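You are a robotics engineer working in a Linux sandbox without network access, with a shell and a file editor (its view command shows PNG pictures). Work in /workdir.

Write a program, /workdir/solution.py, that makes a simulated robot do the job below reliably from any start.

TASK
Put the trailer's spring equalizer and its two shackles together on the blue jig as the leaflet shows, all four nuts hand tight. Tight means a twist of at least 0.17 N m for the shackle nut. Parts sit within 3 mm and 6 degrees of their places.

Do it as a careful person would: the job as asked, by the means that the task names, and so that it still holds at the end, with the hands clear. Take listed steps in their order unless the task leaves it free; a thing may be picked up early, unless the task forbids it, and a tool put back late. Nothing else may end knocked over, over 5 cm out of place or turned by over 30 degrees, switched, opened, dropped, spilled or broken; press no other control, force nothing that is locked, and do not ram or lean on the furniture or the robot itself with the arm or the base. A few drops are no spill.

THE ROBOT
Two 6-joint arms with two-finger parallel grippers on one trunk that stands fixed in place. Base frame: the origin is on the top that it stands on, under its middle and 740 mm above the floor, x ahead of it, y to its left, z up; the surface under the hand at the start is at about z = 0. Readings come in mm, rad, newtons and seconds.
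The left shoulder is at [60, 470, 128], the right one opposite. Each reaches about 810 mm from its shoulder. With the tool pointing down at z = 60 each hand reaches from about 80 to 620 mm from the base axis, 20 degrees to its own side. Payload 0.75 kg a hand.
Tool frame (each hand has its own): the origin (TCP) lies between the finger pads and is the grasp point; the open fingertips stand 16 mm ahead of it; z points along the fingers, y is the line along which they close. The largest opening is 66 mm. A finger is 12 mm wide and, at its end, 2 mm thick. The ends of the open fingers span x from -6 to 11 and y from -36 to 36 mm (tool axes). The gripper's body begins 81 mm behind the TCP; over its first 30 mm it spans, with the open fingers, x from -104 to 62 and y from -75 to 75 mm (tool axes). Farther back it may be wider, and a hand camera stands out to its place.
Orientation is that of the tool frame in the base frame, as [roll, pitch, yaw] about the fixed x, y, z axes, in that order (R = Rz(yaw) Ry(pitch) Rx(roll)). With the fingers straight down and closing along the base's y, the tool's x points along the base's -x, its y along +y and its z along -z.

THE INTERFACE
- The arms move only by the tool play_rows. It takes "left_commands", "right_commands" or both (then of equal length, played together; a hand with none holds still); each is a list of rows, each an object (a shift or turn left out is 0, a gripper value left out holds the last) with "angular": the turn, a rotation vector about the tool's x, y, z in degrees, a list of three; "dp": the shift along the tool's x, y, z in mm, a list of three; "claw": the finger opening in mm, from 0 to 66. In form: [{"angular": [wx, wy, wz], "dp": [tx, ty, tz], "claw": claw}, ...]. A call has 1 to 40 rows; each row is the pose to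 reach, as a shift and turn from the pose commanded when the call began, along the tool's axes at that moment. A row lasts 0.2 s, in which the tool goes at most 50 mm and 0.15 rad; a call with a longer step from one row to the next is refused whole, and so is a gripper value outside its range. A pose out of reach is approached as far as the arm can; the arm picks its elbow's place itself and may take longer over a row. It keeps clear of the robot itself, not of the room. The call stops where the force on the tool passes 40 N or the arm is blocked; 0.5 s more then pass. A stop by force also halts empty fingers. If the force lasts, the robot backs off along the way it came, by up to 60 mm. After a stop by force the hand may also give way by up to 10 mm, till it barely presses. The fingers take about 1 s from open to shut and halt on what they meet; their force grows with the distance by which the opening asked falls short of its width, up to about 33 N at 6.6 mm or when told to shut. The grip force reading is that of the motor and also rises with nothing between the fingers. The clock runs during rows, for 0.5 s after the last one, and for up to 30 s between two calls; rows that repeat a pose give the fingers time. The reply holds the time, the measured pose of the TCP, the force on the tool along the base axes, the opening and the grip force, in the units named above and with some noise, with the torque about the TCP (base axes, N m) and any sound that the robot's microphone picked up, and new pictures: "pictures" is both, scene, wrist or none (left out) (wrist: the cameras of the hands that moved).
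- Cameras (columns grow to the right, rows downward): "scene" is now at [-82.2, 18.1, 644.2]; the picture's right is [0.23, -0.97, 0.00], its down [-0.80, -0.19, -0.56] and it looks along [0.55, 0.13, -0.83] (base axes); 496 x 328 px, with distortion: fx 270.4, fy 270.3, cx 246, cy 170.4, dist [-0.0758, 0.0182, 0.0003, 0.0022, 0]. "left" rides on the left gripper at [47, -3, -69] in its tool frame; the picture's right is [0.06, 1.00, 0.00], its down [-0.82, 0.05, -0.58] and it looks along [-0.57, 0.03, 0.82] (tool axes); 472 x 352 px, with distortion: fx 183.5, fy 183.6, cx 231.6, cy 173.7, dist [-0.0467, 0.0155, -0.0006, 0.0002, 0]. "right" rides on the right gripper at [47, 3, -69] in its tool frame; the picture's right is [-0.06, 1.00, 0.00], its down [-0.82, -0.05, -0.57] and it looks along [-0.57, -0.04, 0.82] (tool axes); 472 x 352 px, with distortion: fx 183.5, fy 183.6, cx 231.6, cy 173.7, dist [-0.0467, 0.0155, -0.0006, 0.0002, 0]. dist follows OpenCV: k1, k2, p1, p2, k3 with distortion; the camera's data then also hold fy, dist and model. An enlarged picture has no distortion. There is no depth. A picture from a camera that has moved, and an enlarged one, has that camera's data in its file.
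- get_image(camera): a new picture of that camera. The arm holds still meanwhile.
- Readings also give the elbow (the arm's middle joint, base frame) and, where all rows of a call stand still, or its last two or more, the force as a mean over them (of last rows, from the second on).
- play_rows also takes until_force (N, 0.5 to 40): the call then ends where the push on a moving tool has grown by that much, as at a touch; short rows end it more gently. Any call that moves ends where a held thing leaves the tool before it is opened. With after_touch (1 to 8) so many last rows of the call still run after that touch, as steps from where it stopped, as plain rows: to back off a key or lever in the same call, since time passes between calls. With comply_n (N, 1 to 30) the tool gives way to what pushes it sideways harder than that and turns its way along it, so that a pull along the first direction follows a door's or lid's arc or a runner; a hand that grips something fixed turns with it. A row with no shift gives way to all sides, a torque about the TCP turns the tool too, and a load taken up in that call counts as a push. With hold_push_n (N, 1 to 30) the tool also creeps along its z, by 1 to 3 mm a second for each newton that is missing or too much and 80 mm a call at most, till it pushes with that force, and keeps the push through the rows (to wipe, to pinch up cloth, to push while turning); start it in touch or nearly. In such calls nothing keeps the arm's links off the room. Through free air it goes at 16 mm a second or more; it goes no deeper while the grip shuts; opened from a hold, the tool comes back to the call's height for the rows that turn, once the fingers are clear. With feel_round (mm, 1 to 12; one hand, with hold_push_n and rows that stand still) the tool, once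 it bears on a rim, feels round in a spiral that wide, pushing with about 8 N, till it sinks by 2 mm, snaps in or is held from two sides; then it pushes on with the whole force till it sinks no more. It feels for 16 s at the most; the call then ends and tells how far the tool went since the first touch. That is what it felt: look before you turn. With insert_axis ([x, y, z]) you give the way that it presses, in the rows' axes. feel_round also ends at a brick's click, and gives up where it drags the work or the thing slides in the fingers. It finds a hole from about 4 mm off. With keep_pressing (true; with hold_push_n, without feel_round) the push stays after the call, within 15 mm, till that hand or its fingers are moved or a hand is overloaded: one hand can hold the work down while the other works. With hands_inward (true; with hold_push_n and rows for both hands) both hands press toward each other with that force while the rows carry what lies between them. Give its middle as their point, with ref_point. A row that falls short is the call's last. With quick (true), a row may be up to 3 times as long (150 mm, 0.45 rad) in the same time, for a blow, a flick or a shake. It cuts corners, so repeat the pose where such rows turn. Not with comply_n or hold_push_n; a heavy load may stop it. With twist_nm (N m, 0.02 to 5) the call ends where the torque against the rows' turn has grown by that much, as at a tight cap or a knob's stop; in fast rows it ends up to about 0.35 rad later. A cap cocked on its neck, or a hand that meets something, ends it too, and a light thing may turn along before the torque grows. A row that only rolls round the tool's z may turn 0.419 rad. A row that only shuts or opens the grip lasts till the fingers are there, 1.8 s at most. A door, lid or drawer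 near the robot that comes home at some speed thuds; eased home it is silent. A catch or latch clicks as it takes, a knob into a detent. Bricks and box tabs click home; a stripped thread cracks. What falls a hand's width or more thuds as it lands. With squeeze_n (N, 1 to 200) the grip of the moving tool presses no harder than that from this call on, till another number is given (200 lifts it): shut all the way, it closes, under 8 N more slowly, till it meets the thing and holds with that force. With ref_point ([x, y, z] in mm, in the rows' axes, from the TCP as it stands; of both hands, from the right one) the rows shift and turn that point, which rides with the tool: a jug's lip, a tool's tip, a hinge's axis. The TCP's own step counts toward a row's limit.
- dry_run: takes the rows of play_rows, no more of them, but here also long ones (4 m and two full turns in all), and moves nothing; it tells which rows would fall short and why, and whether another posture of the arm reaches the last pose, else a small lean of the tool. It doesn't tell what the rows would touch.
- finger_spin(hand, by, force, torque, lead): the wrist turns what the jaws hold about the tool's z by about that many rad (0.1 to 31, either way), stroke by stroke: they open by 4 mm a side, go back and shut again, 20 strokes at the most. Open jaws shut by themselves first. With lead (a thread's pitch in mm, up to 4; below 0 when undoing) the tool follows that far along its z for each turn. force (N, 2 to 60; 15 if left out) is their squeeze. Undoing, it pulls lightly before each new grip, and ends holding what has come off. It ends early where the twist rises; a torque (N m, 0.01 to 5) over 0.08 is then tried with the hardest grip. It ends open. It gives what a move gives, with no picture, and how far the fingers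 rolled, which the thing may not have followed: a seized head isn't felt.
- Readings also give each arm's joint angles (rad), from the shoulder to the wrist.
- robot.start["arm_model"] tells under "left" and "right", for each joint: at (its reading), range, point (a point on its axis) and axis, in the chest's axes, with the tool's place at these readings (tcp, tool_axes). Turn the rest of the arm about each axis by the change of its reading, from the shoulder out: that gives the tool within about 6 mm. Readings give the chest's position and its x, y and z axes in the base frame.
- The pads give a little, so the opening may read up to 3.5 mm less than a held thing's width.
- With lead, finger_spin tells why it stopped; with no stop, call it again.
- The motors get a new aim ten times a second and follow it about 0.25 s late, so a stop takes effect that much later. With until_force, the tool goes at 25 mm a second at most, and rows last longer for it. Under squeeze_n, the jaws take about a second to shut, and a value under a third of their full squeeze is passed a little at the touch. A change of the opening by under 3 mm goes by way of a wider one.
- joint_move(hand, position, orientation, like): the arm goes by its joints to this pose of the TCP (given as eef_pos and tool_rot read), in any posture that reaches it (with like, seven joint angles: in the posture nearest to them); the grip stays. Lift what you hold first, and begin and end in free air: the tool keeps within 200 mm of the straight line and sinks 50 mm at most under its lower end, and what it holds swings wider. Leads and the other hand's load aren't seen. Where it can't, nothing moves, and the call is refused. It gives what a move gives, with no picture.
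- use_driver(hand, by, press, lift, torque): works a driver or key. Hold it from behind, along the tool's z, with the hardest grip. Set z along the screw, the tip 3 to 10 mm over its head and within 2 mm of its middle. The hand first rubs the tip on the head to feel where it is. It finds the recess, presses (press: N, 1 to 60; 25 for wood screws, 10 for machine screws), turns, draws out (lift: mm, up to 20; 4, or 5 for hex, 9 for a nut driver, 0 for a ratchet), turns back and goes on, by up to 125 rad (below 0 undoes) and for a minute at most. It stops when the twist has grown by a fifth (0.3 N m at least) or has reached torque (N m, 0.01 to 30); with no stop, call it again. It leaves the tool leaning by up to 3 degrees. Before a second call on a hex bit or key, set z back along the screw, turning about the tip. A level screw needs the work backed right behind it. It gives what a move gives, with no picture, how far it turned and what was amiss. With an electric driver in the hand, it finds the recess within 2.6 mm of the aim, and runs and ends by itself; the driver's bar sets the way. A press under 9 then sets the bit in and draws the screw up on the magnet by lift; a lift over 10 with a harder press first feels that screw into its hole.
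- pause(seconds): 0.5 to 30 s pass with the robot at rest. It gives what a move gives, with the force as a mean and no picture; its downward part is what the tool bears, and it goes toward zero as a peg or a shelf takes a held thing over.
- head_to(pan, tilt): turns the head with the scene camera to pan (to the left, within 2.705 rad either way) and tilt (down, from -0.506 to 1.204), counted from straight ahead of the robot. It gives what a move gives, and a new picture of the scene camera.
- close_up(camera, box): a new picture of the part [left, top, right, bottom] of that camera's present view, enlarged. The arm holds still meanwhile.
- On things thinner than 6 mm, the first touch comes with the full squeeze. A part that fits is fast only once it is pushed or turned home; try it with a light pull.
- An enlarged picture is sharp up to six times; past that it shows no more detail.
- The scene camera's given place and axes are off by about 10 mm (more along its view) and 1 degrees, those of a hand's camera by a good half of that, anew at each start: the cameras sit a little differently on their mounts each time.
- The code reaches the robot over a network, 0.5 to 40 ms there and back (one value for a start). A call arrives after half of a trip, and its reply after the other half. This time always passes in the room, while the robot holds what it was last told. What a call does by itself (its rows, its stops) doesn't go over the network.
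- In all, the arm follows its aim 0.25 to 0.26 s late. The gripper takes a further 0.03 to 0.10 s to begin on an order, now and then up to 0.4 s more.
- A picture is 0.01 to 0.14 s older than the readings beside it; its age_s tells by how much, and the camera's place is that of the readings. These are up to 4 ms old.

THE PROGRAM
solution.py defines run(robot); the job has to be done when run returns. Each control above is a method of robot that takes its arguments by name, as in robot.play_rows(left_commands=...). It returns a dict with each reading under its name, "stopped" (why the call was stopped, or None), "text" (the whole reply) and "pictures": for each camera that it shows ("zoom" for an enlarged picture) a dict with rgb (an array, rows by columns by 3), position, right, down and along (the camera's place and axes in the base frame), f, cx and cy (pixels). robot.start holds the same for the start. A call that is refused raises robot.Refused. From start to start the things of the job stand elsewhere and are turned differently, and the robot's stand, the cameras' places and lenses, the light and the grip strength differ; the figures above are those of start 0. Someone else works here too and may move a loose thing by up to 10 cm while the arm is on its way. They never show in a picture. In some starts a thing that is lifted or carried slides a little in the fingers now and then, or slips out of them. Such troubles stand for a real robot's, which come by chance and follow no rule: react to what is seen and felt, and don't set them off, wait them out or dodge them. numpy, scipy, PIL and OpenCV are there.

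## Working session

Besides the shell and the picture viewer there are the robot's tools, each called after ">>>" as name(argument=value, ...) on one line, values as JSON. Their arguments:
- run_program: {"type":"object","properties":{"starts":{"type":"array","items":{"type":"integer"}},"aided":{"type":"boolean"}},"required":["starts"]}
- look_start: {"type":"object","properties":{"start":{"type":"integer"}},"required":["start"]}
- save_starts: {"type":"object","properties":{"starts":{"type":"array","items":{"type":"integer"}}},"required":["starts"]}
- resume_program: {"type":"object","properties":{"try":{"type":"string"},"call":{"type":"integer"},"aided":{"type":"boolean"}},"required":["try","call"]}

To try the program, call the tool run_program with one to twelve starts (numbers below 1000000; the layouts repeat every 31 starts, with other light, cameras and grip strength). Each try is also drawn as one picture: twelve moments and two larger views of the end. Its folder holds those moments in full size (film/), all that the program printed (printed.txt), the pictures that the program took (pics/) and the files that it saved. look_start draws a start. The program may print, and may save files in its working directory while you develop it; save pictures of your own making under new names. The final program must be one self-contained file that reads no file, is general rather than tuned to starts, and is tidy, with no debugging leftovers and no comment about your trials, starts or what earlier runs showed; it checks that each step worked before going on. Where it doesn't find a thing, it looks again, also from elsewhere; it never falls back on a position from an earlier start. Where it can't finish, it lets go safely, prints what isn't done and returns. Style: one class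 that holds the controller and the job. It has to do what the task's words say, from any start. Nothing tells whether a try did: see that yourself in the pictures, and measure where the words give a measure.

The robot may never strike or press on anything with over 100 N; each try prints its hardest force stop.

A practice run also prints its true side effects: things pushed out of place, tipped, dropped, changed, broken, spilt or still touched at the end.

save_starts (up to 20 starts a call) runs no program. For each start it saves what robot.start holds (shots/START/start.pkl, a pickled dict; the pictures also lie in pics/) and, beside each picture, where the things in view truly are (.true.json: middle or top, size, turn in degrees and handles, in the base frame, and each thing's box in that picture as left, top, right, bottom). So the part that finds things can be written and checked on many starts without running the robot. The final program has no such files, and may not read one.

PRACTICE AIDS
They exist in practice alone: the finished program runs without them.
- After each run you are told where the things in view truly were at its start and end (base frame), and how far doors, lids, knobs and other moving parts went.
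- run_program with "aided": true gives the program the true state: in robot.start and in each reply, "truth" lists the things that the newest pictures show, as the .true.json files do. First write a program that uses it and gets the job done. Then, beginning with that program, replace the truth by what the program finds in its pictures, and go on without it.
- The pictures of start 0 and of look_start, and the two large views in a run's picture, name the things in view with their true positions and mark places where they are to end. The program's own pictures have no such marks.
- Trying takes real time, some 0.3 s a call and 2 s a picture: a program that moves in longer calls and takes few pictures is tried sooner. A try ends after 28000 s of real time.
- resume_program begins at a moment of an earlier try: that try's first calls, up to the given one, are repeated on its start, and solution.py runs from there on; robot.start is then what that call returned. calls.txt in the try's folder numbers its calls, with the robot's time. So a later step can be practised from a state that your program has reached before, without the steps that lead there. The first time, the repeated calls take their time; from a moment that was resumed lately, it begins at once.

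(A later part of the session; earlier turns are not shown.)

View /workdir/pics/a.png

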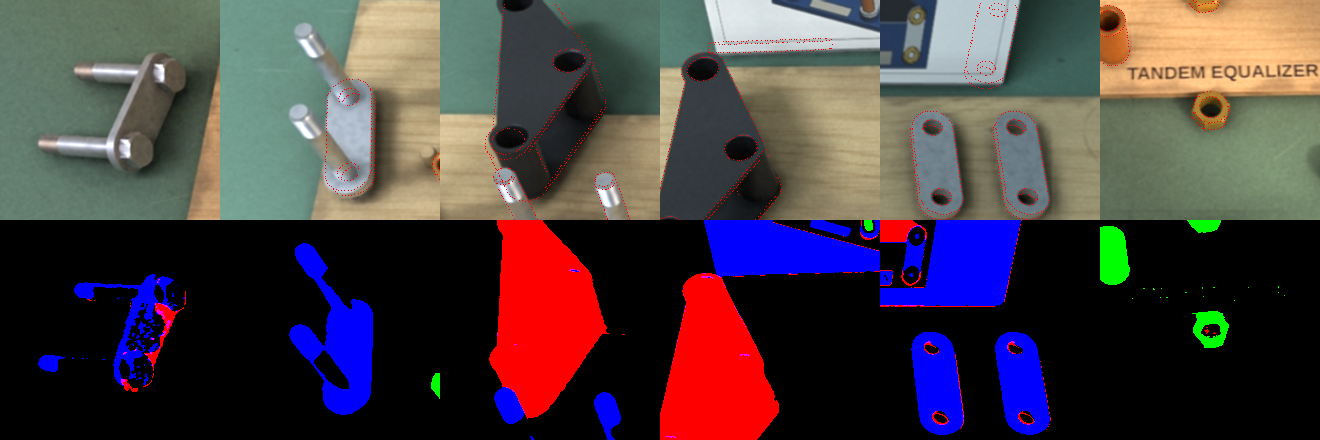

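```bash
cd /workdir && ls && wc -l src/*.py && cat src/a_math.py src/b_shapes.py
```

```text
all.py
build.py
dev.py
edit.py
exp
mont.py
pics
py
runs
shots
solution.py
src
src_v1
start0
   80 src/a_math.py
  122 src/b_shapes.py
  162 src/c_parts.py
  201 src/d_vision.py
  115 src/d_wsurvey.py
   85 src/e_arm.py
   55 src/f_plan.py
  151 src/g_control.py
   75 src/h_see.py
  243 src/i_handle.py
   59 src/j_nuts.py
 1348 total
from functools import lru_cache
from itertools import product
from types import SimpleNamespace as Record

import cv2
import numpy as np
from numpy.linalg import inv, norm
from scipy.optimize import least_squares
from scipy.spatial import ConvexHull
from scipy.spatial.transform import Rotation

cv2.setNumThreads(1)
X, Y, Z = np.eye(3)
DEG = np.pi / 180


# ---------------------------------------------------------------- rigid motions

def turn(vector):
    """Rotation matrix of a rotation vector."""
    return cv2.Rodrigues(np.asarray(vector, float))[0]


def turn_vector(rotation):
    return Rotation.from_matrix(rotation[:3, :3]).as_rotvec()


def pose(rotation=None, place=None):
    result = np.eye(4)
    if rotation is not None:
        result[:3, :3] = rotation[:3, :3]
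    if place is not None:
        result[:3, 3] = place
    return result


def apply(frame, points):
    return np.asarray(points, float) @ frame[:3, :3].T + frame[:3, 3]


def shifted(frame, shift):
    return pose(frame, frame[:3, 3] + shift)


def nudged(frame, step):
    """The frame shifted by step[:3] and turned about its own origin by step[3:] (outer axes)."""
    return pose(turn(step[3:]) @ frame[:3, :3], frame[:3, 3] + step[:3])


def gap(frame, goal):
    """The step that nudges frame to goal."""
    return np.r_[goal[:3, 3] - frame[:3, 3], turn_vector(goal[:3, :3] @ frame[:3, :3].T)]


def unit(vector):
    vector = np.asarray(vector, float)
    return vector / (norm(vector, axis=-1, keepdims=True) + 1e-12)


def angle_between(a, b):
    return np.arctan2(norm(np.cross(a, b)), np.dot(a, b))


def align(a, b):
    """The least rotation that takes direction a to direction b."""
    return turn(unit(np.cross(a, b)) * angle_between(a, b))


def wrap(angle, period=2 * np.pi):
    return (angle + period / 2) % period - period / 2


def heading(vector):
    return np.arctan2(vector[1], vector[0])


def circle(count, start=0.0):
    angles = start + np.arange(count) * 2 * np.pi / count
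    return np.c_[np.cos(angles), np.sin(angles)]


# ---------------------------------------------------------------- shapes

def edge_samples(start, end, normal_a, normal_b, spacing=1.5):
    """Points along straight edges, as rows of: place, direction, the normals of both faces."""
    start, end, normal_a, normal_b = (np.reshape(a, (-1, 3)) for a in (start, end, normal_a, normal_b))
    counts = np.maximum(1, np.round(norm(end - start, axis=1) / spacing)).astype(int)
    edge = np.repeat(np.arange(len(start)), counts)
    share = (np.arange(len(edge)) - (np.cumsum(counts) - counts)[edge] + 0.5) / counts[edge]
    along = (end - start)[edge]
    return np.c_[start[edge] + along * share[:, None], unit(along), normal_a[edge], normal_b[edge]]


def wall_edges(core, profile, rounded, facing, spacing):
    """Edges of a wall that keeps the distances of profile [(distance, z), ...] from a convex polygon."""
    if len(core) == 1:
        offsets = circle(48)
        anchors = np.repeat(core, 48, axis=0)
    else:
        sides = unit(np.roll(core, -1, axis=0) - core) @ [[0, -1], [1, 0]]
        anchors, offsets = [], []
        for corner, before, after in zip(core, np.roll(sides, 1, axis=0), sides):
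            sweep = (heading(after) - heading(before)) % (2 * np.pi)
            angles = heading(before) + np.linspace(0, sweep, 2 + int(sweep / 0.14))
            fan = np.c_[np.cos(angles), np.sin(angles)] if rounded else [(before + after) / (1 + before @ after)]
            offsets.extend(fan)
            anchors.extend([corner] * len(fan))
        anchors, offsets = np.array(anchors), np.array(offsets)
    grid = np.array([np.c_[anchors + r * offsets, np.full(len(anchors), z)] for r, z in profile])
    beside = np.roll(grid, -1, axis=1)
    faces = facing * unit(np.cross(beside[:-1] - grid[:-1], grid[1:] - grid[:-1]))
    cap = np.broadcast_to(Z, grid[:1].shape)
    capped = np.concatenate([-cap, faces, cap])
    return np.r_[edge_samples(grid, beside, capped[:-1], capped[1:], spacing),
                 edge_samples(grid[:-1], grid[1:], np.roll(faces, 1, axis=1), faces, spacing)]


def solid(core, profile, holes=(), rounded=True, spacing=1.5):
    """A convex polygon (or a line or a point), widened by a profile along z, with round holes (x, y, r)."""
    core, profile = np.array(core, float), np.array(profile, float)
    low, high = profile[0, 1], profile[-1, 1]
    edges = [wall_edges(core, profile, rounded, 1, spacing)]
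    edges += [wall_edges(np.array([[x, y]]), [(r, low), (r, high)], True, -1, spacing) for x, y, r in holes]
    reach = profile[:, 0].max()
    return Record(core=core, profile=profile, holes=holes, edges=np.concatenate(edges), planes=None,
                  low=np.r_[core.min(0) - reach, low], high=np.r_[core.max(0) + reach, high])


def rod(x, y, radius, low, high, bore=None):
    return solid([(x, y)], [(radius, low), (radius, high)], [(x, y, bore)] if bore else ())


def block(x0, x1, y0, y1, low, high, spacing=1.5):
    return solid([(x0, y0), (x1, y0), (x1, y1), (x0, y1)], [(0, low), (0, high)], rounded=False, spacing=spacing)


def hull(corners, spacing=1.0):
    """The convex solid around some corners."""
    corners = np.array(corners, float)
    mesh = ConvexHull(corners)
    normals = mesh.equations[:, :3]
    creases = [(*corners[np.delete(triangle, k)], normals[face], normals[other])
               for face, triangle in enumerate(mesh.simplices) for k, other in enumerate(mesh.neighbors[face])
               if other > face and normals[face] @ normals[other] < 0.98]
    return Record(planes=np.unique(mesh.equations.round(6), axis=0), low=corners.min(0), high=corners.max(0),
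                  edges=edge_samples(*np.swapaxes(creases, 0, 1), spacing))


def shape(*solids):
    edges = np.concatenate([s.edges for s in solids])
    low, high = np.min([s.low for s in solids], 0), np.max([s.high for s in solids], 0)
    return Record(solids=solids, edges=edges, creased=np.sum(edges[:, 6:9] * edges[:, 9:], 1) < 0.8,
                  low=low, high=high, middle=(low + high) / 2, radius=norm(high - low) / 2)


def box_corners(form):
    return np.array(list(product(*zip(form.low, form.high))))


def solid_distance(body, points):
    """About the distance of points from a solid; below zero inside it."""
    if body.planes is not None:
        return (points @ body.planes[:, :3].T + body.planes[:, 3]).max(-1)
    x, y, z = np.moveaxis(points, -1, 0)
    flat, inside = np.inf, len(body.core) > 2
    for (ax, ay), (dx, dy) in zip(body.core, np.roll(body.core, -1, axis=0) - body.core):
        share = np.clip(((x - ax) * dx + (y - ay) * dy) / (dx * dx + dy * dy + 1e-9), 0, 1)
        flat = np.minimum(flat, np.hypot(x - ax - share * dx, y - ay - share * dy))
        inside = inside & ((x - ax) * dy < (y - ay) * dx)
    flat = np.where(inside, -flat, flat) - np.interp(z, body.profile[:, 1], body.profile[:, 0])
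    for hx, hy, radius in body.holes:
        flat = np.maximum(flat, radius - np.hypot(x - hx, y - hy))
    return np.maximum(flat, np.maximum(body.low[2] - z, z - body.high[2]))


def shape_distance(form, points):
    return np.min([solid_distance(s, points) for s in form.solids], axis=0)


def hidden(form, eye, points, margin):
    """Which points the shape, grown by margin, hides from the eye (all in the shape's frame)."""
    result = np.zeros(len(points), bool)
    rays = eye - points + 1e-9
    near = np.flatnonzero(norm(np.cross(form.middle - points, unit(rays)), axis=1) < form.radius + margin)
    for body in form.solids if len(near) else ():
        a, b = ((bound - points[near]) / rays[near] for bound in (body.low - margin, body.high + margin))
        enter, leave = np.maximum(np.minimum(a, b).max(1), 0), np.minimum(np.maximum(a, b).min(1), 1)
        crossing = enter < leave
        if not crossing.any():
            continue
        index, enter, leave = near[crossing], enter[crossing], leave[crossing]
        if body.planes is not None:
            rate = rays[index] @ body.planes[:, :3].T + 1e-12
            cut = (margin - body.planes[:, 3] - points[index] @ body.planes[:, :3].T) / rate
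            result[index] |= (np.where(rate < 0, cut, enter[:, None]).max(1).clip(0)
                              < np.where(rate > 0, cut, leave[:, None]).min(1).clip(max=1))
        else:
            shares = enter[:, None] + (leave - enter)[:, None] * np.linspace(0.002, 0.998, 10)
            probes = points[index, None] + rays[index, None] * shares[..., None]
            result[index] |= solid_distance(body, probes).min(1) < margin
    return result
```

```bash
cd /workdir && cat src/c_parts.py
```

```text
# ---------------------------------------------------------------- the hand, the jig and the parts
# Lengths are in mm. The jig's frame has its origin on the table under the middle of the blue plate,
# x towards the leaflet and z up.

PINCH = np.array([3.5, 0, 12])
NUT_IN_HAND = np.array([0.7, 0, 14.5])
WIDE_OPEN = 66.0
TIGHT_TWIST = 0.3  # N m
BOARD_TOP, PLATE_TOP = 9.0, 19.0
BOLT_X, BOLT_Y, PIN_X = (10.0, -56.0), (73.0, -73.0), 50.0
LINK_PLATE, LINK_HEIGHT, HALF_SPAN = 15.0, 83.0, 33.0


def finger_section(z, side, width):
    """The four corners of a finger's cross section, in the tool's frame."""
    left, right, inner, outer = (np.interp(z, [-81, -34, 16], ends) for ends in
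                                 ([-19, -18.3, -1.55], [19, 18.6, 8.55], [5, 4.5, -0.07], [25, 24.5, 1.5]))
    return np.array([(x, side * (y + width / 2), z) for x in (left, right) for y in (inner, outer)])


@lru_cache(maxsize=16)
def fingers(width):
    solids = [hull(np.concatenate([finger_section(z, side, width) for z in (16, -34, -60)]), 0.5) for side in (-1, 1)]
    for finger in solids:
        finger.edges = finger.edges[finger.edges[:, 2] > -14]
    return shape(*solids)


@lru_cache(maxsize=16)
def hand_balls(width):
    """The hand and wrist as balls (x, y, z, radius) in the tool's frame."""
    balls = []
    for side in (-1, 1):
        for z in (16, 10, 3, -5, -14, -24, -34, -46, -58, -70):
            corners = finger_section(z, side, width)
            balls += [(*p, 0) for p in np.r_[corners, (corners[:2] + corners[2:]) / 2]]
    balls += [(x, y, -96, 19) for x in (-18, 18) for y in (-62, -37, -12, 12, 37, 62)]
    balls += [(52, 0, -72, 15), (-50, 0, -125, 22), (-82, -11, -118, 27), (-82, 11, -118, 27)]
    return np.array(balls + [(0, 0, z, 42) for z in (-135, -170, -205)])


def ball_grid(xs, ys, zs, radius):
    return np.array([(x, y, z, radius) for x in xs for y in ys for z in zs], float)


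def pin(x, low, high, radius=7.0, chamfer=1.4):
    return solid([(x, 0)], [(radius, low), (radius, high - chamfer), (radius - chamfer, high)], spacing=1.0)


def link_shape():
    ends = (-HALF_SPAN, HALF_SPAN)
    return shape(solid([(x, 0) for x in ends], [(16, 9), (16, LINK_PLATE)]),
                 *[rod(x, 0, 11.5, 0, 9) for x in ends], *[pin(x, LINK_PLATE, LINK_HEIGHT) for x in ends])


def equalizer_shape():
    """Three tubes between two thin plates, without the edges along which they merge."""
    centres = np.array([(0, BOLT_Y[0]), (0, BOLT_Y[1]), (PIN_X - BOLT_X[0], 0)])
    out = 16.1 * unit([centres[0, 1], centres[2, 0]])
    left = np.array([centres[2] + out, centres[0] + out, centres[0] - [11.35, 0]])
    core, holes = np.r_[left, left[::-1] * [1, -1]], [(x, y, 11.55) for x, y in centres]
    plates = [solid(core, [(0, z), (0, z + 3)], holes, rounded=False) for z in (-22, 19)]
    tubes = [rod(x, y, 16.1, -22, 22, bore) for x, y, bore in holes]
    filled = solid(core, [(0, -30), (0, 30)], rounded=False)
    for body in plates + tubes:
        from_centre = norm(body.edges[:, None, :2] - centres, axis=2).min(1)
        merged = (solid_distance(filled, body.edges[:, :3]) < -0.1) & (abs(body.edges[:, 2]) > 21.9)
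        body.edges = body.edges[from_centre > 16 if len(body.core) > 1 else (from_centre < 14) | ~merged]
    return shape(*plates, *tubes)


def nut_shape(chamfer=1.0):
    """A hexagon whose corners are turned off towards its round faces."""
    prism = solid(12.7 * circle(6), [(0, -6), (0, 6)], [(0, 0, 7.4)], rounded=False, spacing=1.0)
    core = rod(0, 0, 10.9, -6, 6)
    core.edges = core.edges[abs(core.edges[:, 2]) > 5.99]
    beyond = np.maximum(0, norm(prism.edges[:, :2], axis=1) - 11)
    prism.edges[:, 2] *= 1 - chamfer * beyond / 6
    return shape(prism, core)


def grips(point, width, headings, tilts=(0, 15, 30, 38, 45, 53), cost=0.0, spare=22, final=True):
    """Ways to pinch a point of a part from above: turned to headings, then tilted about the closing line.

    A grip that isn't final only serves to stand the part somewhere else.
    """
    return [Record(frame=pose(turn(Z * a * DEG) @ turn(Y * (np.pi + tilt * DEG)), point) @ pose(None, -PINCH),
                   width=width, opening=width + spare, cost=cost + (tilt / 30) ** 2, final=final)
            for a in headings for tilt in sorted({*tilts, *np.negative(tilts)})]


def kind(name, colour, form, balls, holes, turns, two_sided, ways, lying=None, drop=0.0, speed=300.0, droop=0.0):
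    """A kind of part. It looks the same after each of so many turns about z and, if two sided, upside down.

    It rests upright or tipped about x by the angle lying. It is carried at speed, makes the shoulder droop (rad)
    and is let go at the height drop over its seat.
    """
    symmetries = [pose(turn(Z * 2 * np.pi * k / turns) @ turn(X * np.pi * flip))
                  for flip in range(1 + two_sided) for k in range(turns)]
    rests = [turn(Z * yaw * DEG) for yaw in range(0, 360 // turns, 15)]
    if lying:
        rests += [turn(Z * yaw * DEG) @ turn(X * lying * DEG) for yaw in range(0, 180 if two_sided else 360, 15)]
    return Record(name=name, colour=colour, shape=form, balls=balls, symmetries=np.array(symmetries), rests=rests,
                  grips=ways, drop=drop, speed=speed, droop=droop, feet=np.array([(x, y, form.low[2]) for x, y in holes]))


ENDS = [(-HALF_SPAN, 0), (HALF_SPAN, 0)]
LINK = kind("link", "steel", link_shape(),
            np.r_[ball_grid((-33, 0, 33), [0], [14], 16), ball_grid((-33, 33), [0], (36, 50, 63, 76), 8)],
            ENDS, 2, False, grips((HALF_SPAN, 0, 62), 14, (90, 270)), lying=98, speed=240, droop=0.004)
BUSHING = kind("bushing", "yellow", shape(rod(0, 0, 11, -22, 22, 7.5)), ball_grid([0], [0], (-12, 0, 12), 12),
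               [(0, 0)], 24, True, grips((0, 0, 8), 22, [0]), lying=90)
EQUALIZER = kind("equalizer", "black", equalizer_shape(),
                 np.r_[ball_grid([0], np.linspace(-73, 73, 7), (-8, 8), 17), ball_grid([20], (-36, 36), (-8, 8), 17),
                       ball_grid([40], [0], (-8, 8), 17)],
                 [(0, BOLT_Y[0]), (0, BOLT_Y[1]), (PIN_X - BOLT_X[0], 0)], 1, True,
                 grips((10, 0, 15), 43, (90, 270), (0, 8, 15), spare=9), drop=25, speed=190, droop=0.016)
STRAP = kind("strap", "steel", shape(solid(ENDS, [(16, -3), (16, 3)], [(x, y, 7.6) for x, y in ENDS])),
             ball_grid((-42, -21, 0, 21, 42), (-10, 10), [0], 5), ENDS, 2, True,
             grips((0, 0, 0), 32, [0], (0, 15, 30)) + grips((0, 0, 2), 32, [0], (0, 15), cost=3))
WASHER = kind("washer", "yellow", shape(rod(0, 0, 14.5, -1.5, 1.5, 8.0)), ball_grid((-8, 8), (-8, 8), [0], 4),
              [(0, 0)], 24, True, grips((0, 0, 0), 29, [0], (0, 8, 15, 30)) + grips((0, 0, 2.5), 29, [0], (0, 8), cost=3))
NUT = kind("nut", "yellow", nut_shape(), ball_grid((-5, 5), (-5, 5), [0], 7), [(0, 0)], 6, True,
           grips((NUT_IN_HAND[0] - PINCH[0], 0, 1), 22, [0], [0]) + grips((0, 0, 1), 22, [0], final=False)
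           + grips((0, 0, 1), 25, [90], (38, 45, 53), cost=2, final=False), lying=90)
KINDS = [LINK, BUSHING, EQUALIZER, STRAP, WASHER, NUT]

JIG = shape(block(-79.6, 79.6, -104.5, 104.5, PLATE_TOP - 9, PLATE_TOP),
            block(-72.96, -48.67, -37.19, 37.19, PLATE_TOP, PLATE_TOP + 0.05),
            *[rod(x, y, 17.17, PLATE_TOP, PLATE_TOP + 6.1, 13.85) for x in BOLT_X for y in BOLT_Y],
            rod(PIN_X, 0, 15.1, PLATE_TOP, PLATE_TOP + 15.1), pin(PIN_X, PLATE_TOP + 15.1, PLATE_TOP + 67.2, 6.95, 1))
JIG_TOP = shape(JIG.solids[1], *JIG.solids[-2:])  # its label and its pin
BOARD = shape(block(-195, 135, -400, 400, BOARD_TOP - 0.5, BOARD_TOP, spacing=3))
PEGS = shape(*[rod(x, y, 5.25, BOARD_TOP, BOARD_TOP + 14) for x, y in
               ((-15, 320), (-75, 320), (-135, 320), (-155, 260), (-155, 195), (-155, 130))])
RESTS = shape(*[block(-76, -34, y - 6, y + 6, 0, 17) for y in (-165, -220, -275, -330)],
              *[block(30, 80, y - 12, y + 12, 0, 19) for y in (-175, -240)])
LEAFLET = shape(hull([(x, y, z) for x, z in ((163, 0), (300, 0), (215, 330), (300, 330)) for y in (-216, 216)], 50))
GROUND = shape(block(-195, 135, -400, 400, -20, BOARD_TOP - 3, 500), block(-900, 900, -900, 900, -200, -3, 500))
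TABLE = shape(block(-80, 720, -620, 620, -1, 0, 100))
ROBOT = shape(rod(0, 0, 55, 0, 15), hull([(x - z / 4, y, z) for x, y in 30 * circle(8) for z in (0, 480)], 20),
              *[rod(60, y, radius, 0, top) for y in (-470, 470) for radius, top in ((102, 12), (68, 150))])


def level(places):
    """The height of what lies under places: a rest, the jig's plate, the board or the table."""
    flat = np.asarray(places)[..., :2]
    blocks = [*RESTS.solids, JIG.solids[0], BOARD]
    return np.select([((b.low[:2] < flat) & (flat < b.high[:2])).all(-1) for b in blocks], [b.high[2] for b in blocks], 0.0)


def seats():
    """The places of the parts in the leaflet's order, each with the height over it at which the part goes on."""
    shoulder, tips = PLATE_TOP + LINK_PLATE, PLATE_TOP + LINK_HEIGHT
    bolts, pairs = [(x, y) for x in BOLT_X for y in BOLT_Y], [(np.mean(BOLT_X), y) for y in BOLT_Y]
    steps = [(LINK, pairs, PLATE_TOP, PLATE_TOP + 6), (BUSHING, [(PIN_X, 0)], shoulder, JIG.high[2]),
             (BUSHING, bolts, shoulder, tips), (EQUALIZER, [(BOLT_X[0], 0)], shoulder, tips),
             (STRAP, pairs, shoulder + 44, tips), (WASHER, bolts, shoulder + 50, tips), (NUT, bolts, shoulder + 53, tips)]
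    return [Record(kind=sort, frame=pose(None, (x, y, foot - sort.shape.low[2])), entry=top - foot, final=True)
            for sort, places, foot, top in steps for x, y in places]
```

```bash
cd /workdir && cat src/d_vision.py src/d_wsurvey.py
```

```text
# ---------------------------------------------------------------- matching shapes to pictures

PIXEL_ORIGIN = 0.5
TABLE_SIGHT = [(-0.88, -0.53), (0.88, 0.43)]  # the corners of what the head camera takes in, as slopes


def camera_frame(picture):
    axes = np.array([picture[key] for key in ("right", "down", "along")]).T
    return pose(Rotation.from_matrix(axes).as_matrix(), picture["position"])


def make_view(picture):
    """An enlarged picture with its camera and its colour gradients."""
    rgb = np.asarray(picture["rgb"], np.float32)
    smooth = cv2.GaussianBlur(rgb, (0, 0), 0.8)
    gx, gy = (cv2.Sobel(smooth, cv2.CV_32F, dx, 1 - dx, scale=1 / 8) for dx in (1, 0))
    grain = np.percentile(norm(gx[::3, ::3], axis=2), 30)
    faint = 2.0 * grain + 0.025 * cv2.GaussianBlur(rgb.mean(2), (0, 0), 3) + 0.3
    return Record(rgb=smooth, gx=gx, gy=gy, faint=faint.astype(np.float32), frame=camera_frame(picture), f=picture["f"],
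                  centre=np.array([picture["cx"], picture["cy"]]) - PIXEL_ORIGIN,
                  size=np.array(rgb.shape[1::-1]), screens=[])


def stitch(pictures, f=1000.0):
    """One picture out of enlarged ones of the same camera; later ones lie on top."""
    low, high = np.array(TABLE_SIGHT) * f
    rgb = np.zeros((*np.round(high - low).astype(int)[::-1], 3), np.uint8)
    for picture in pictures:
        scale = f / picture["f"]
        shift = (PIXEL_ORIGIN - np.array([picture["cx"], picture["cy"]])) * scale - low - PIXEL_ORIGIN
        cv2.warpAffine(np.asarray(picture["rgb"], np.uint8), np.c_[scale * np.eye(2), shift], rgb.shape[1::-1], rgb,
                       cv2.INTER_LINEAR, cv2.BORDER_TRANSPARENT)
    return {**pictures[0], "rgb": rgb, "f": f, "cx": -low[0], "cy": -low[1]}


def project(view, points):
    local = (points - view.frame[:3, 3]) @ view.frame[:3, :3]
    return view.centre + view.f * local[..., :2] / np.maximum(local[..., 2:], 1.0)


def sight(view, pixels):
    """Unit rays through pixels."""
    flat = (np.asarray(pixels, float) - view.centre) / view.f
    return unit(flat @ view.frame[:3, :2].T + view.frame[:3, 2])


def on_level(view, pixels, height):
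    rays = sight(view, pixels)
    return view.frame[:3, 3] + rays * (height - view.frame[2, 3]) / rays[..., 2:]


def sample(image, pixels):
    """Values of an image at a table (rows, columns, 2) of places."""
    return cv2.remap(image, pixels.astype(np.float32), None, cv2.INTER_LINEAR)


def outline(view, form, frame, screens=(), spacing=3.0):
    """The edge points of a shape that show in a view: places, pixels and normals in the picture."""
    eye = apply(inv(frame), view.frame[:3, 3])
    towards = eye - form.edges[:, :3]
    front_a, front_b = (np.einsum("ij,ij->i", towards, form.edges[:, k:k + 3]) > 0 for k in (6, 9))
    edges = form.edges[(front_a != front_b) | (front_a & form.creased)]
    points = apply(frame, edges[:, :3])
    pixels = project(view, points)
    normals = unit(project(view, points + 0.1 * edges[:, 3:6] @ frame[:3, :3].T) - pixels) @ [[0, 1], [-1, 0]]
    keep = np.flatnonzero(((pixels > 3) & (pixels < view.size - 4)).all(1))
    cells = (pixels[keep] / spacing).astype(int)
    keep = keep[np.unique(cells[:, 0] * 4096 + cells[:, 1], return_index=True)[1]]
    keep = keep[~hidden(form, eye, edges[keep, :3], -0.12)]
    for other, other_frame, margin in screens:
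        back = inv(other_frame)
        keep = keep[~hidden(other, apply(back, view.frame[:3, 3]), apply(back, points[keep]), margin)]
    return points[keep], pixels[keep], normals[keep]


def edge_strength(view, pixels, normals):
    """Colour gradient across the normals (n, 2) at pixels (n, m, 2), and how sure an edge that is (0 to 1)."""
    normals = normals.astype(np.float32)
    across = sample(view.gx, pixels) * normals[:, :1, None] + sample(view.gy, pixels) * normals[:, 1:, None]
    power = np.einsum("ijk,ijk->ij", across, across)
    return np.sqrt(power), power / (power + sample(view.faint, pixels) ** 2 + 1e-6)


def edges_near(view, pixels, normals, reach, count=4):
    """The clearest edges along each normal: their distances in pixels and their weights."""
    steps = np.arange(-np.ceil(reach) - 1, np.ceil(reach) + 1.1)
    strength, sure = edge_strength(view, pixels[:, None] + normals[:, None] * steps[:, None], normals)
    before, here, after = strength[:, :-2], strength[:, 1:-1], strength[:, 2:]
    weight = np.where((here > before) & (here >= after), sure[:, 1:-1], 0)
    weight *= np.sqrt(here / (here.max(1, keepdims=True) + 1e-6))
    offset = steps[1:-1] + np.clip(0.5 * (after - before) / np.maximum(2 * here - before - after, 1e-6), -0.5, 0.5)
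    best = np.argsort(-weight, axis=1)[:, :count]
    return np.take_along_axis(offset, best, 1), np.take_along_axis(weight, best, 1)


def direction_maps(view):
    """Two images: how sure an edge each pixel is, times the cosine and sine of twice its direction."""
    if not hasattr(view, "directions"):
        xx, yy, xy = (np.einsum("ijk,ijk->ij", a, b) for a, b in
                      ((view.gx, view.gx), (view.gy, view.gy), (view.gx, view.gy)))
        view.directions = np.dstack([xx - yy, 2 * xy]) / (xx + yy + 2 * view.faint ** 2)[..., None]
    return view.directions


def slide(view, form, frame, reach, screens=(), blur=1.0):
    """Shift a shape across the view by up to reach (mm) to where it fits best: the frame and its score."""
    points, pixels, normals = outline(view, form, frame, screens)
    if len(points) < 12:
        return frame, 0.0
    depth = 1 / np.mean(1 / ((points - view.frame[:3, 3]) @ view.frame[:3, 2]))
    span = int(min(reach * view.f / depth, 90)) + 1
    cells = np.round(pixels).astype(int)
    low, high = cells.min(0), cells.max(0) + 1
    stencil = np.zeros((*(high - low)[::-1], 2), np.float32)
    stencil[cells[:, 1] - low[1], cells[:, 0] - low[0]] = np.c_[2 * normals[:, 0] ** 2 - 1, 2 * normals.prod(1)]
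    padded = cv2.copyMakeBorder(direction_maps(view), span, span, span, span, cv2.BORDER_CONSTANT)
    scores = cv2.matchTemplate(padded[low[1]:high[1] + 2 * span, low[0]:high[0] + 2 * span], stencil, cv2.TM_CCORR)
    _, score, _, where = cv2.minMaxLoc(cv2.GaussianBlur(scores, (0, 0), blur))
    return shifted(frame, view.frame[:3, :2] @ (np.array(where) - span) * depth / view.f), score / len(points)


def fit(views, members, frame, spread, reach=2.0, expected=None, rounds=3):
    """Fit a rigid group of shapes, members = [(shape, its frame in the group)], to the edges in the views.

    The group is expected at a frame, within spread (six deviations, or their covariance). Edges are sought
    up to reach (mm) from the outline. The result holds the frame, what the pictures tell about it
    (information), the number of outline points in view and the share of them that lie on an edge.
    """
    expected = frame if expected is None else expected
    prior = inv(spread) if np.ndim(spread) == 2 else np.diag(1 / np.square(spread))
    result = Record(frame=frame, information=np.zeros((6, 6)), count=0, score=0.0)
    for _ in range(rounds):
        found = []
        for view in views:
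            for index, (form, local) in enumerate(members):
                others = [(f, frame @ l, 0.3) for k, (f, l) in enumerate(members) if k != index]
                points, pixels, normals = outline(view, form, frame @ local, view.screens + others)
                if len(points) == 0:
                    continue
                scale = view.f / ((points - view.frame[:3, 3]) @ view.frame[:3, 2])
                slope = np.c_[normals, -np.sum(normals * (pixels - view.centre), 1) / view.f]
                slope = slope @ view.frame[:3, :3].T * scale[:, None]
                span = np.clip(reach * np.median(scale), 2.5, 30)
                found.append((np.c_[slope, np.cross(points - frame[:3, 3], slope)],
                              *edges_near(view, pixels, normals, span), np.full(len(points), span),
                              np.maximum(0.6, 0.12 * scale)))
        if not found:
            break
        slope, offset, weight, span, sharp = (np.concatenate(column) for column in zip(*found))
        pull, step = gap(frame, expected), np.zeros(6)
        for shrink in np.geomspace(0.5, 0.15, 8):
            width = np.maximum(span * shrink, sharp)
            miss = offset - (slope @ step)[:, None]
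            belief = weight * np.exp(-0.5 * (miss / width[:, None]) ** 2)
            total = belief.sum(1) + 1e-9
            trust = total / (total + 0.25) / (3 * width) ** 2
            information = slope.T @ (slope * trust[:, None])
            step = np.linalg.solve(information + prior,
                                   slope.T @ (trust * (belief * offset).sum(1) / total) + prior @ pull)
        frame, reach = nudged(frame, step), reach * 0.45
        on_edge = (weight * np.exp(-0.5 * (miss / (1.7 * sharp[:, None])) ** 2)).max(1)
        result = Record(frame=frame, information=information, count=len(slope), score=float(on_edge.mean()))
    return result



def search(views, members, guesses, spread, leeway, reach, enough=0.8):
    """The best fit that starts from one of the guesses, each first slid by up to leeway (mm) in the first view."""
    best = None
    for guess in guesses:
        form, local = members[0]
        moved, _ = slide(views[0], form, guess @ local, leeway, views[0].screens, blur=2.0)
        found = fit(views, members, moved @ inv(local), spread, reach, guess, rounds=3 + (reach > 2) + (reach > 5))
        if best is None or found.score > best.score:
            best = found
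        if best.score > enough:
            break
    return best


def seen_from(view, frame):
    """The same view, reckoned in another frame."""
    back = inv(frame)
    return Record(**{**vars(view), "frame": back @ view.frame,
                     "screens": [(form, back @ place, margin) for form, place, margin in view.screens]})


def blue_plates(view):
    """Places and headings of the blue patches that are about as large as the jig."""
    red, green, blue = np.moveaxis(view.rgb + 5, 2, 0)
    blueness = np.log(blue * blue / (red * green))
    plates = []
    for level in np.percentile(blueness, 99) * np.array([0.7, 0.55, 0.85]):
        mask = cv2.morphologyEx((blueness > level).astype(np.uint8), cv2.MORPH_OPEN, np.ones((3, 3)))
        for contour in cv2.findContours(mask, cv2.RETR_EXTERNAL, cv2.CHAIN_APPROX_SIMPLE)[0]:
            middle, sides, angle = cv2.minAreaRect(on_level(view, contour[:, 0], PLATE_TOP)[:, :2].astype(np.float32))
            misfit = abs(np.sort(sides) - (JIG.high - JIG.low)[:2]).max()
            if misfit < 50:
                plates.append((misfit, (*middle, 0), wrap((angle + 90 * (sides[0] > sides[1])) * DEG, np.pi)))
    return [plate[1:] for plate in sorted(plates)]


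# ---------------------------------------------------------------- finding loose parts

SMALLEST_PATCH = {"black": 2500, "steel": 700, "yellow": 180}  # pixels


def colour_masks(view):
    """Which pixels show black paint, bright steel, and brass or bronze, judged against the board's wood."""
    logs = np.log(view.rgb + 8)
    wood = project(view, ball_grid(range(-185, 130, 20), range(-390, 400, 20), [BOARD_TOP], 0)[:, :3])
    wood = wood[((wood > 0) & (wood < view.size - 1)).all(1)]
    red, green, blue = np.moveaxis(logs - np.median(sample(logs, wood[None])[0], axis=0), 2, 0)
    from_grey = np.hypot(red - green + 0.15, green - blue + 0.24)
    return {"black": (from_grey < 0.2) & (green < -0.6), "steel": (from_grey < 0.12) & (green > -0.75),
            "yellow": (red - blue > 0.3) & (red - green > -0.12)}


def silhouette(view, form, frame):
    """The pixels that a shape covers: a small mask and its top left corner in the view."""
    rims = [cv2.convexHull(project(view, apply(frame, body.edges[:, :3])).astype(np.float32)) for body in form.solids]
    corners = np.concatenate(rims)[:, 0].clip(-300, view.size + 300)
    low = np.floor(corners.min(0)).astype(int)
    mask = np.zeros(np.ceil(corners.max(0) - low + 1).astype(int)[::-1], np.float32)
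    for rim in rims:
        cv2.fillConvexPoly(mask, np.round((rim - low) * 8).astype(np.int32), 1, shift=3)
    return mask, low


def covered(view, things, margin):
    """The pixels that shapes cover, with a margin in pixels."""
    canvas = np.zeros(view.size[::-1], np.float32)
    for form, frame, *_ in things:
        mask, low = silhouette(view, form, frame)
        canvas += cv2.warpAffine(mask, np.c_[np.eye(2), low], canvas.shape[::-1], flags=cv2.INTER_NEAREST)
    return cv2.dilate(canvas, np.ones((2 * margin + 1,) * 2)) > 0


def rested(form, rotation, eye, middle):
    """The frame of a shape that is moved along the line from the eye through its middle till it lies on the ground."""
    ray, rim = (middle - eye) / (middle - eye)[2], (form.edges[::3, :3] - form.middle) @ rotation[:3, :3].T
    middle = eye + ray * (level(middle) - rim[:, 2].min() - eye[2])
    for _ in range(3):
        middle = middle + ray * (level(middle + 0.9 * rim) - (middle + rim)[:, 2]).max()
    return pose(rotation, middle - rotation[:3, :3] @ form.middle)


def slope(form, frame):
    """The level axis about which a shape that lies at a step of the ground may lean; zero on even ground."""
    around = np.c_[circle(16), np.zeros(16)]
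    heights = level(apply(frame, form.middle) + around * form.radius)
    return np.cross(unit(((heights - heights.mean()) @ around).round(3)), Z)


def overlap(view, form, frame, evidence, reach):
    """Shift a shape by up to reach (pixels) to where it covers most evidence: its middle, that sum and its area."""
    mask, low = silhouette(view, form, frame)
    window = cv2.warpAffine(evidence, np.c_[np.eye(2), reach - low], np.add(mask.shape[::-1], 2 * reach).tolist())
    _, total, _, where = cv2.minMaxLoc(cv2.matchTemplate(window, mask, cv2.TM_CCORR))
    middle = apply(frame, form.middle)
    return on_level(view, project(view, middle) + where - reach, middle[2]), total, mask.sum()


def explain(view, sort, blob, evidence):
    """The pose in which a part of this kind fits a patch of its colour best, with its scores."""
    form, eye = sort.shape, view.frame[:3, 3]
    pixels = np.argwhere(blob)[:, ::-1]
    reach, options = int(np.ptp(pixels, axis=0).max() / 2), []
    for rotation in sort.rests:
        frame = rested(form, rotation, eye, on_level(view, pixels.mean(0), 20))
        middle, total, area = overlap(view, form, frame, evidence, reach)
        if total > 0.2 * area:
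            options.append((total, rested(form, rotation, eye, middle)))
    ranked = [frame for _, frame in sorted(options, key=lambda option: -option[0])]
    upright = [frame for frame in ranked if frame[2, 2] > 0.5][:4 if sort is NUT else 3]
    starts = [(frame, 0) for frame in upright + [frame for frame in ranked if frame[2, 2] < 0.5][:3]]
    if form.high[2] < 10:
        starts += [(frame, lean) for frame in upright if slope(form, frame).any() for lean in (0.3, 0.55)]
    best = Record(merit=0.0)
    for frame, lean in starts:
        start = rested(form, turn(lean * slope(form, frame)) @ frame[:3, :3], eye, apply(frame, form.middle))
        local, tip = pose(start, -start[:3, :3] @ form.middle), 0.1 if lean else 0.004
        found = search([view], [(form, local)], [start @ inv(local)], (4, 4, 0.5, tip, tip, 0.2), 5, 1 + form.radius / 14)
        found.frame = found.frame @ local
        _, total, area = overlap(view, form, found.frame, evidence, 0)
        found.merit = found.score + 0.5 * total / np.sqrt(area * np.clip(len(pixels), area, 2 * area)) - 0.05 * (lean > 0)
        best = max(best, found, key=lambda option: option.merit)
    best.kind, best.seat = sort, None
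    return best


def find_parts(view, sorts, table):
    """Whatever looks like a part of these kinds on the table, the surest first. The view's screens are left out."""
    masks, found = colour_masks(view), []
    open_ground = covered(view, [table], 0) & ~covered(view, view.screens, 4)
    background = open_ground & ~np.any(list(masks.values()), axis=0)
    for colour, mask in masks.items():
        left, candidates = (mask & open_ground).astype(np.uint8), [sort for sort in sorts if sort.colour == colour]
        while candidates:
            left = cv2.morphologyEx(left, cv2.MORPH_OPEN, np.ones((3, 3)))
            contours = cv2.findContours(cv2.morphologyEx(left, cv2.MORPH_CLOSE, np.ones((5, 5))),
                                        cv2.RETR_EXTERNAL, cv2.CHAIN_APPROX_SIMPLE)[0]
            largest = max(contours, key=cv2.contourArea, default=None)
            if largest is None or cv2.contourArea(largest) < SMALLEST_PATCH[colour]:
                break
            blob = cv2.drawContours(np.zeros_like(left), [largest], 0, 1, cv2.FILLED) > 0
            evidence = np.where(blob | (left > 0), 1, -1.0 * background).astype(np.float32)
            part = max((explain(view, sort, blob, evidence) for sort in candidates), key=lambda option: option.merit)
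            if part.merit > 0.65 and part.count > 25:
                found.append(part)
                view.screens = view.screens + [(part.kind.shape, part.frame, 0.5)]
                taken = covered(view, view.screens[-1:], 3)
                blob = taken if (taken & (left > 0)).any() else blob
            left[blob] = 0
    return sorted(found, key=lambda part: -part.merit)
```

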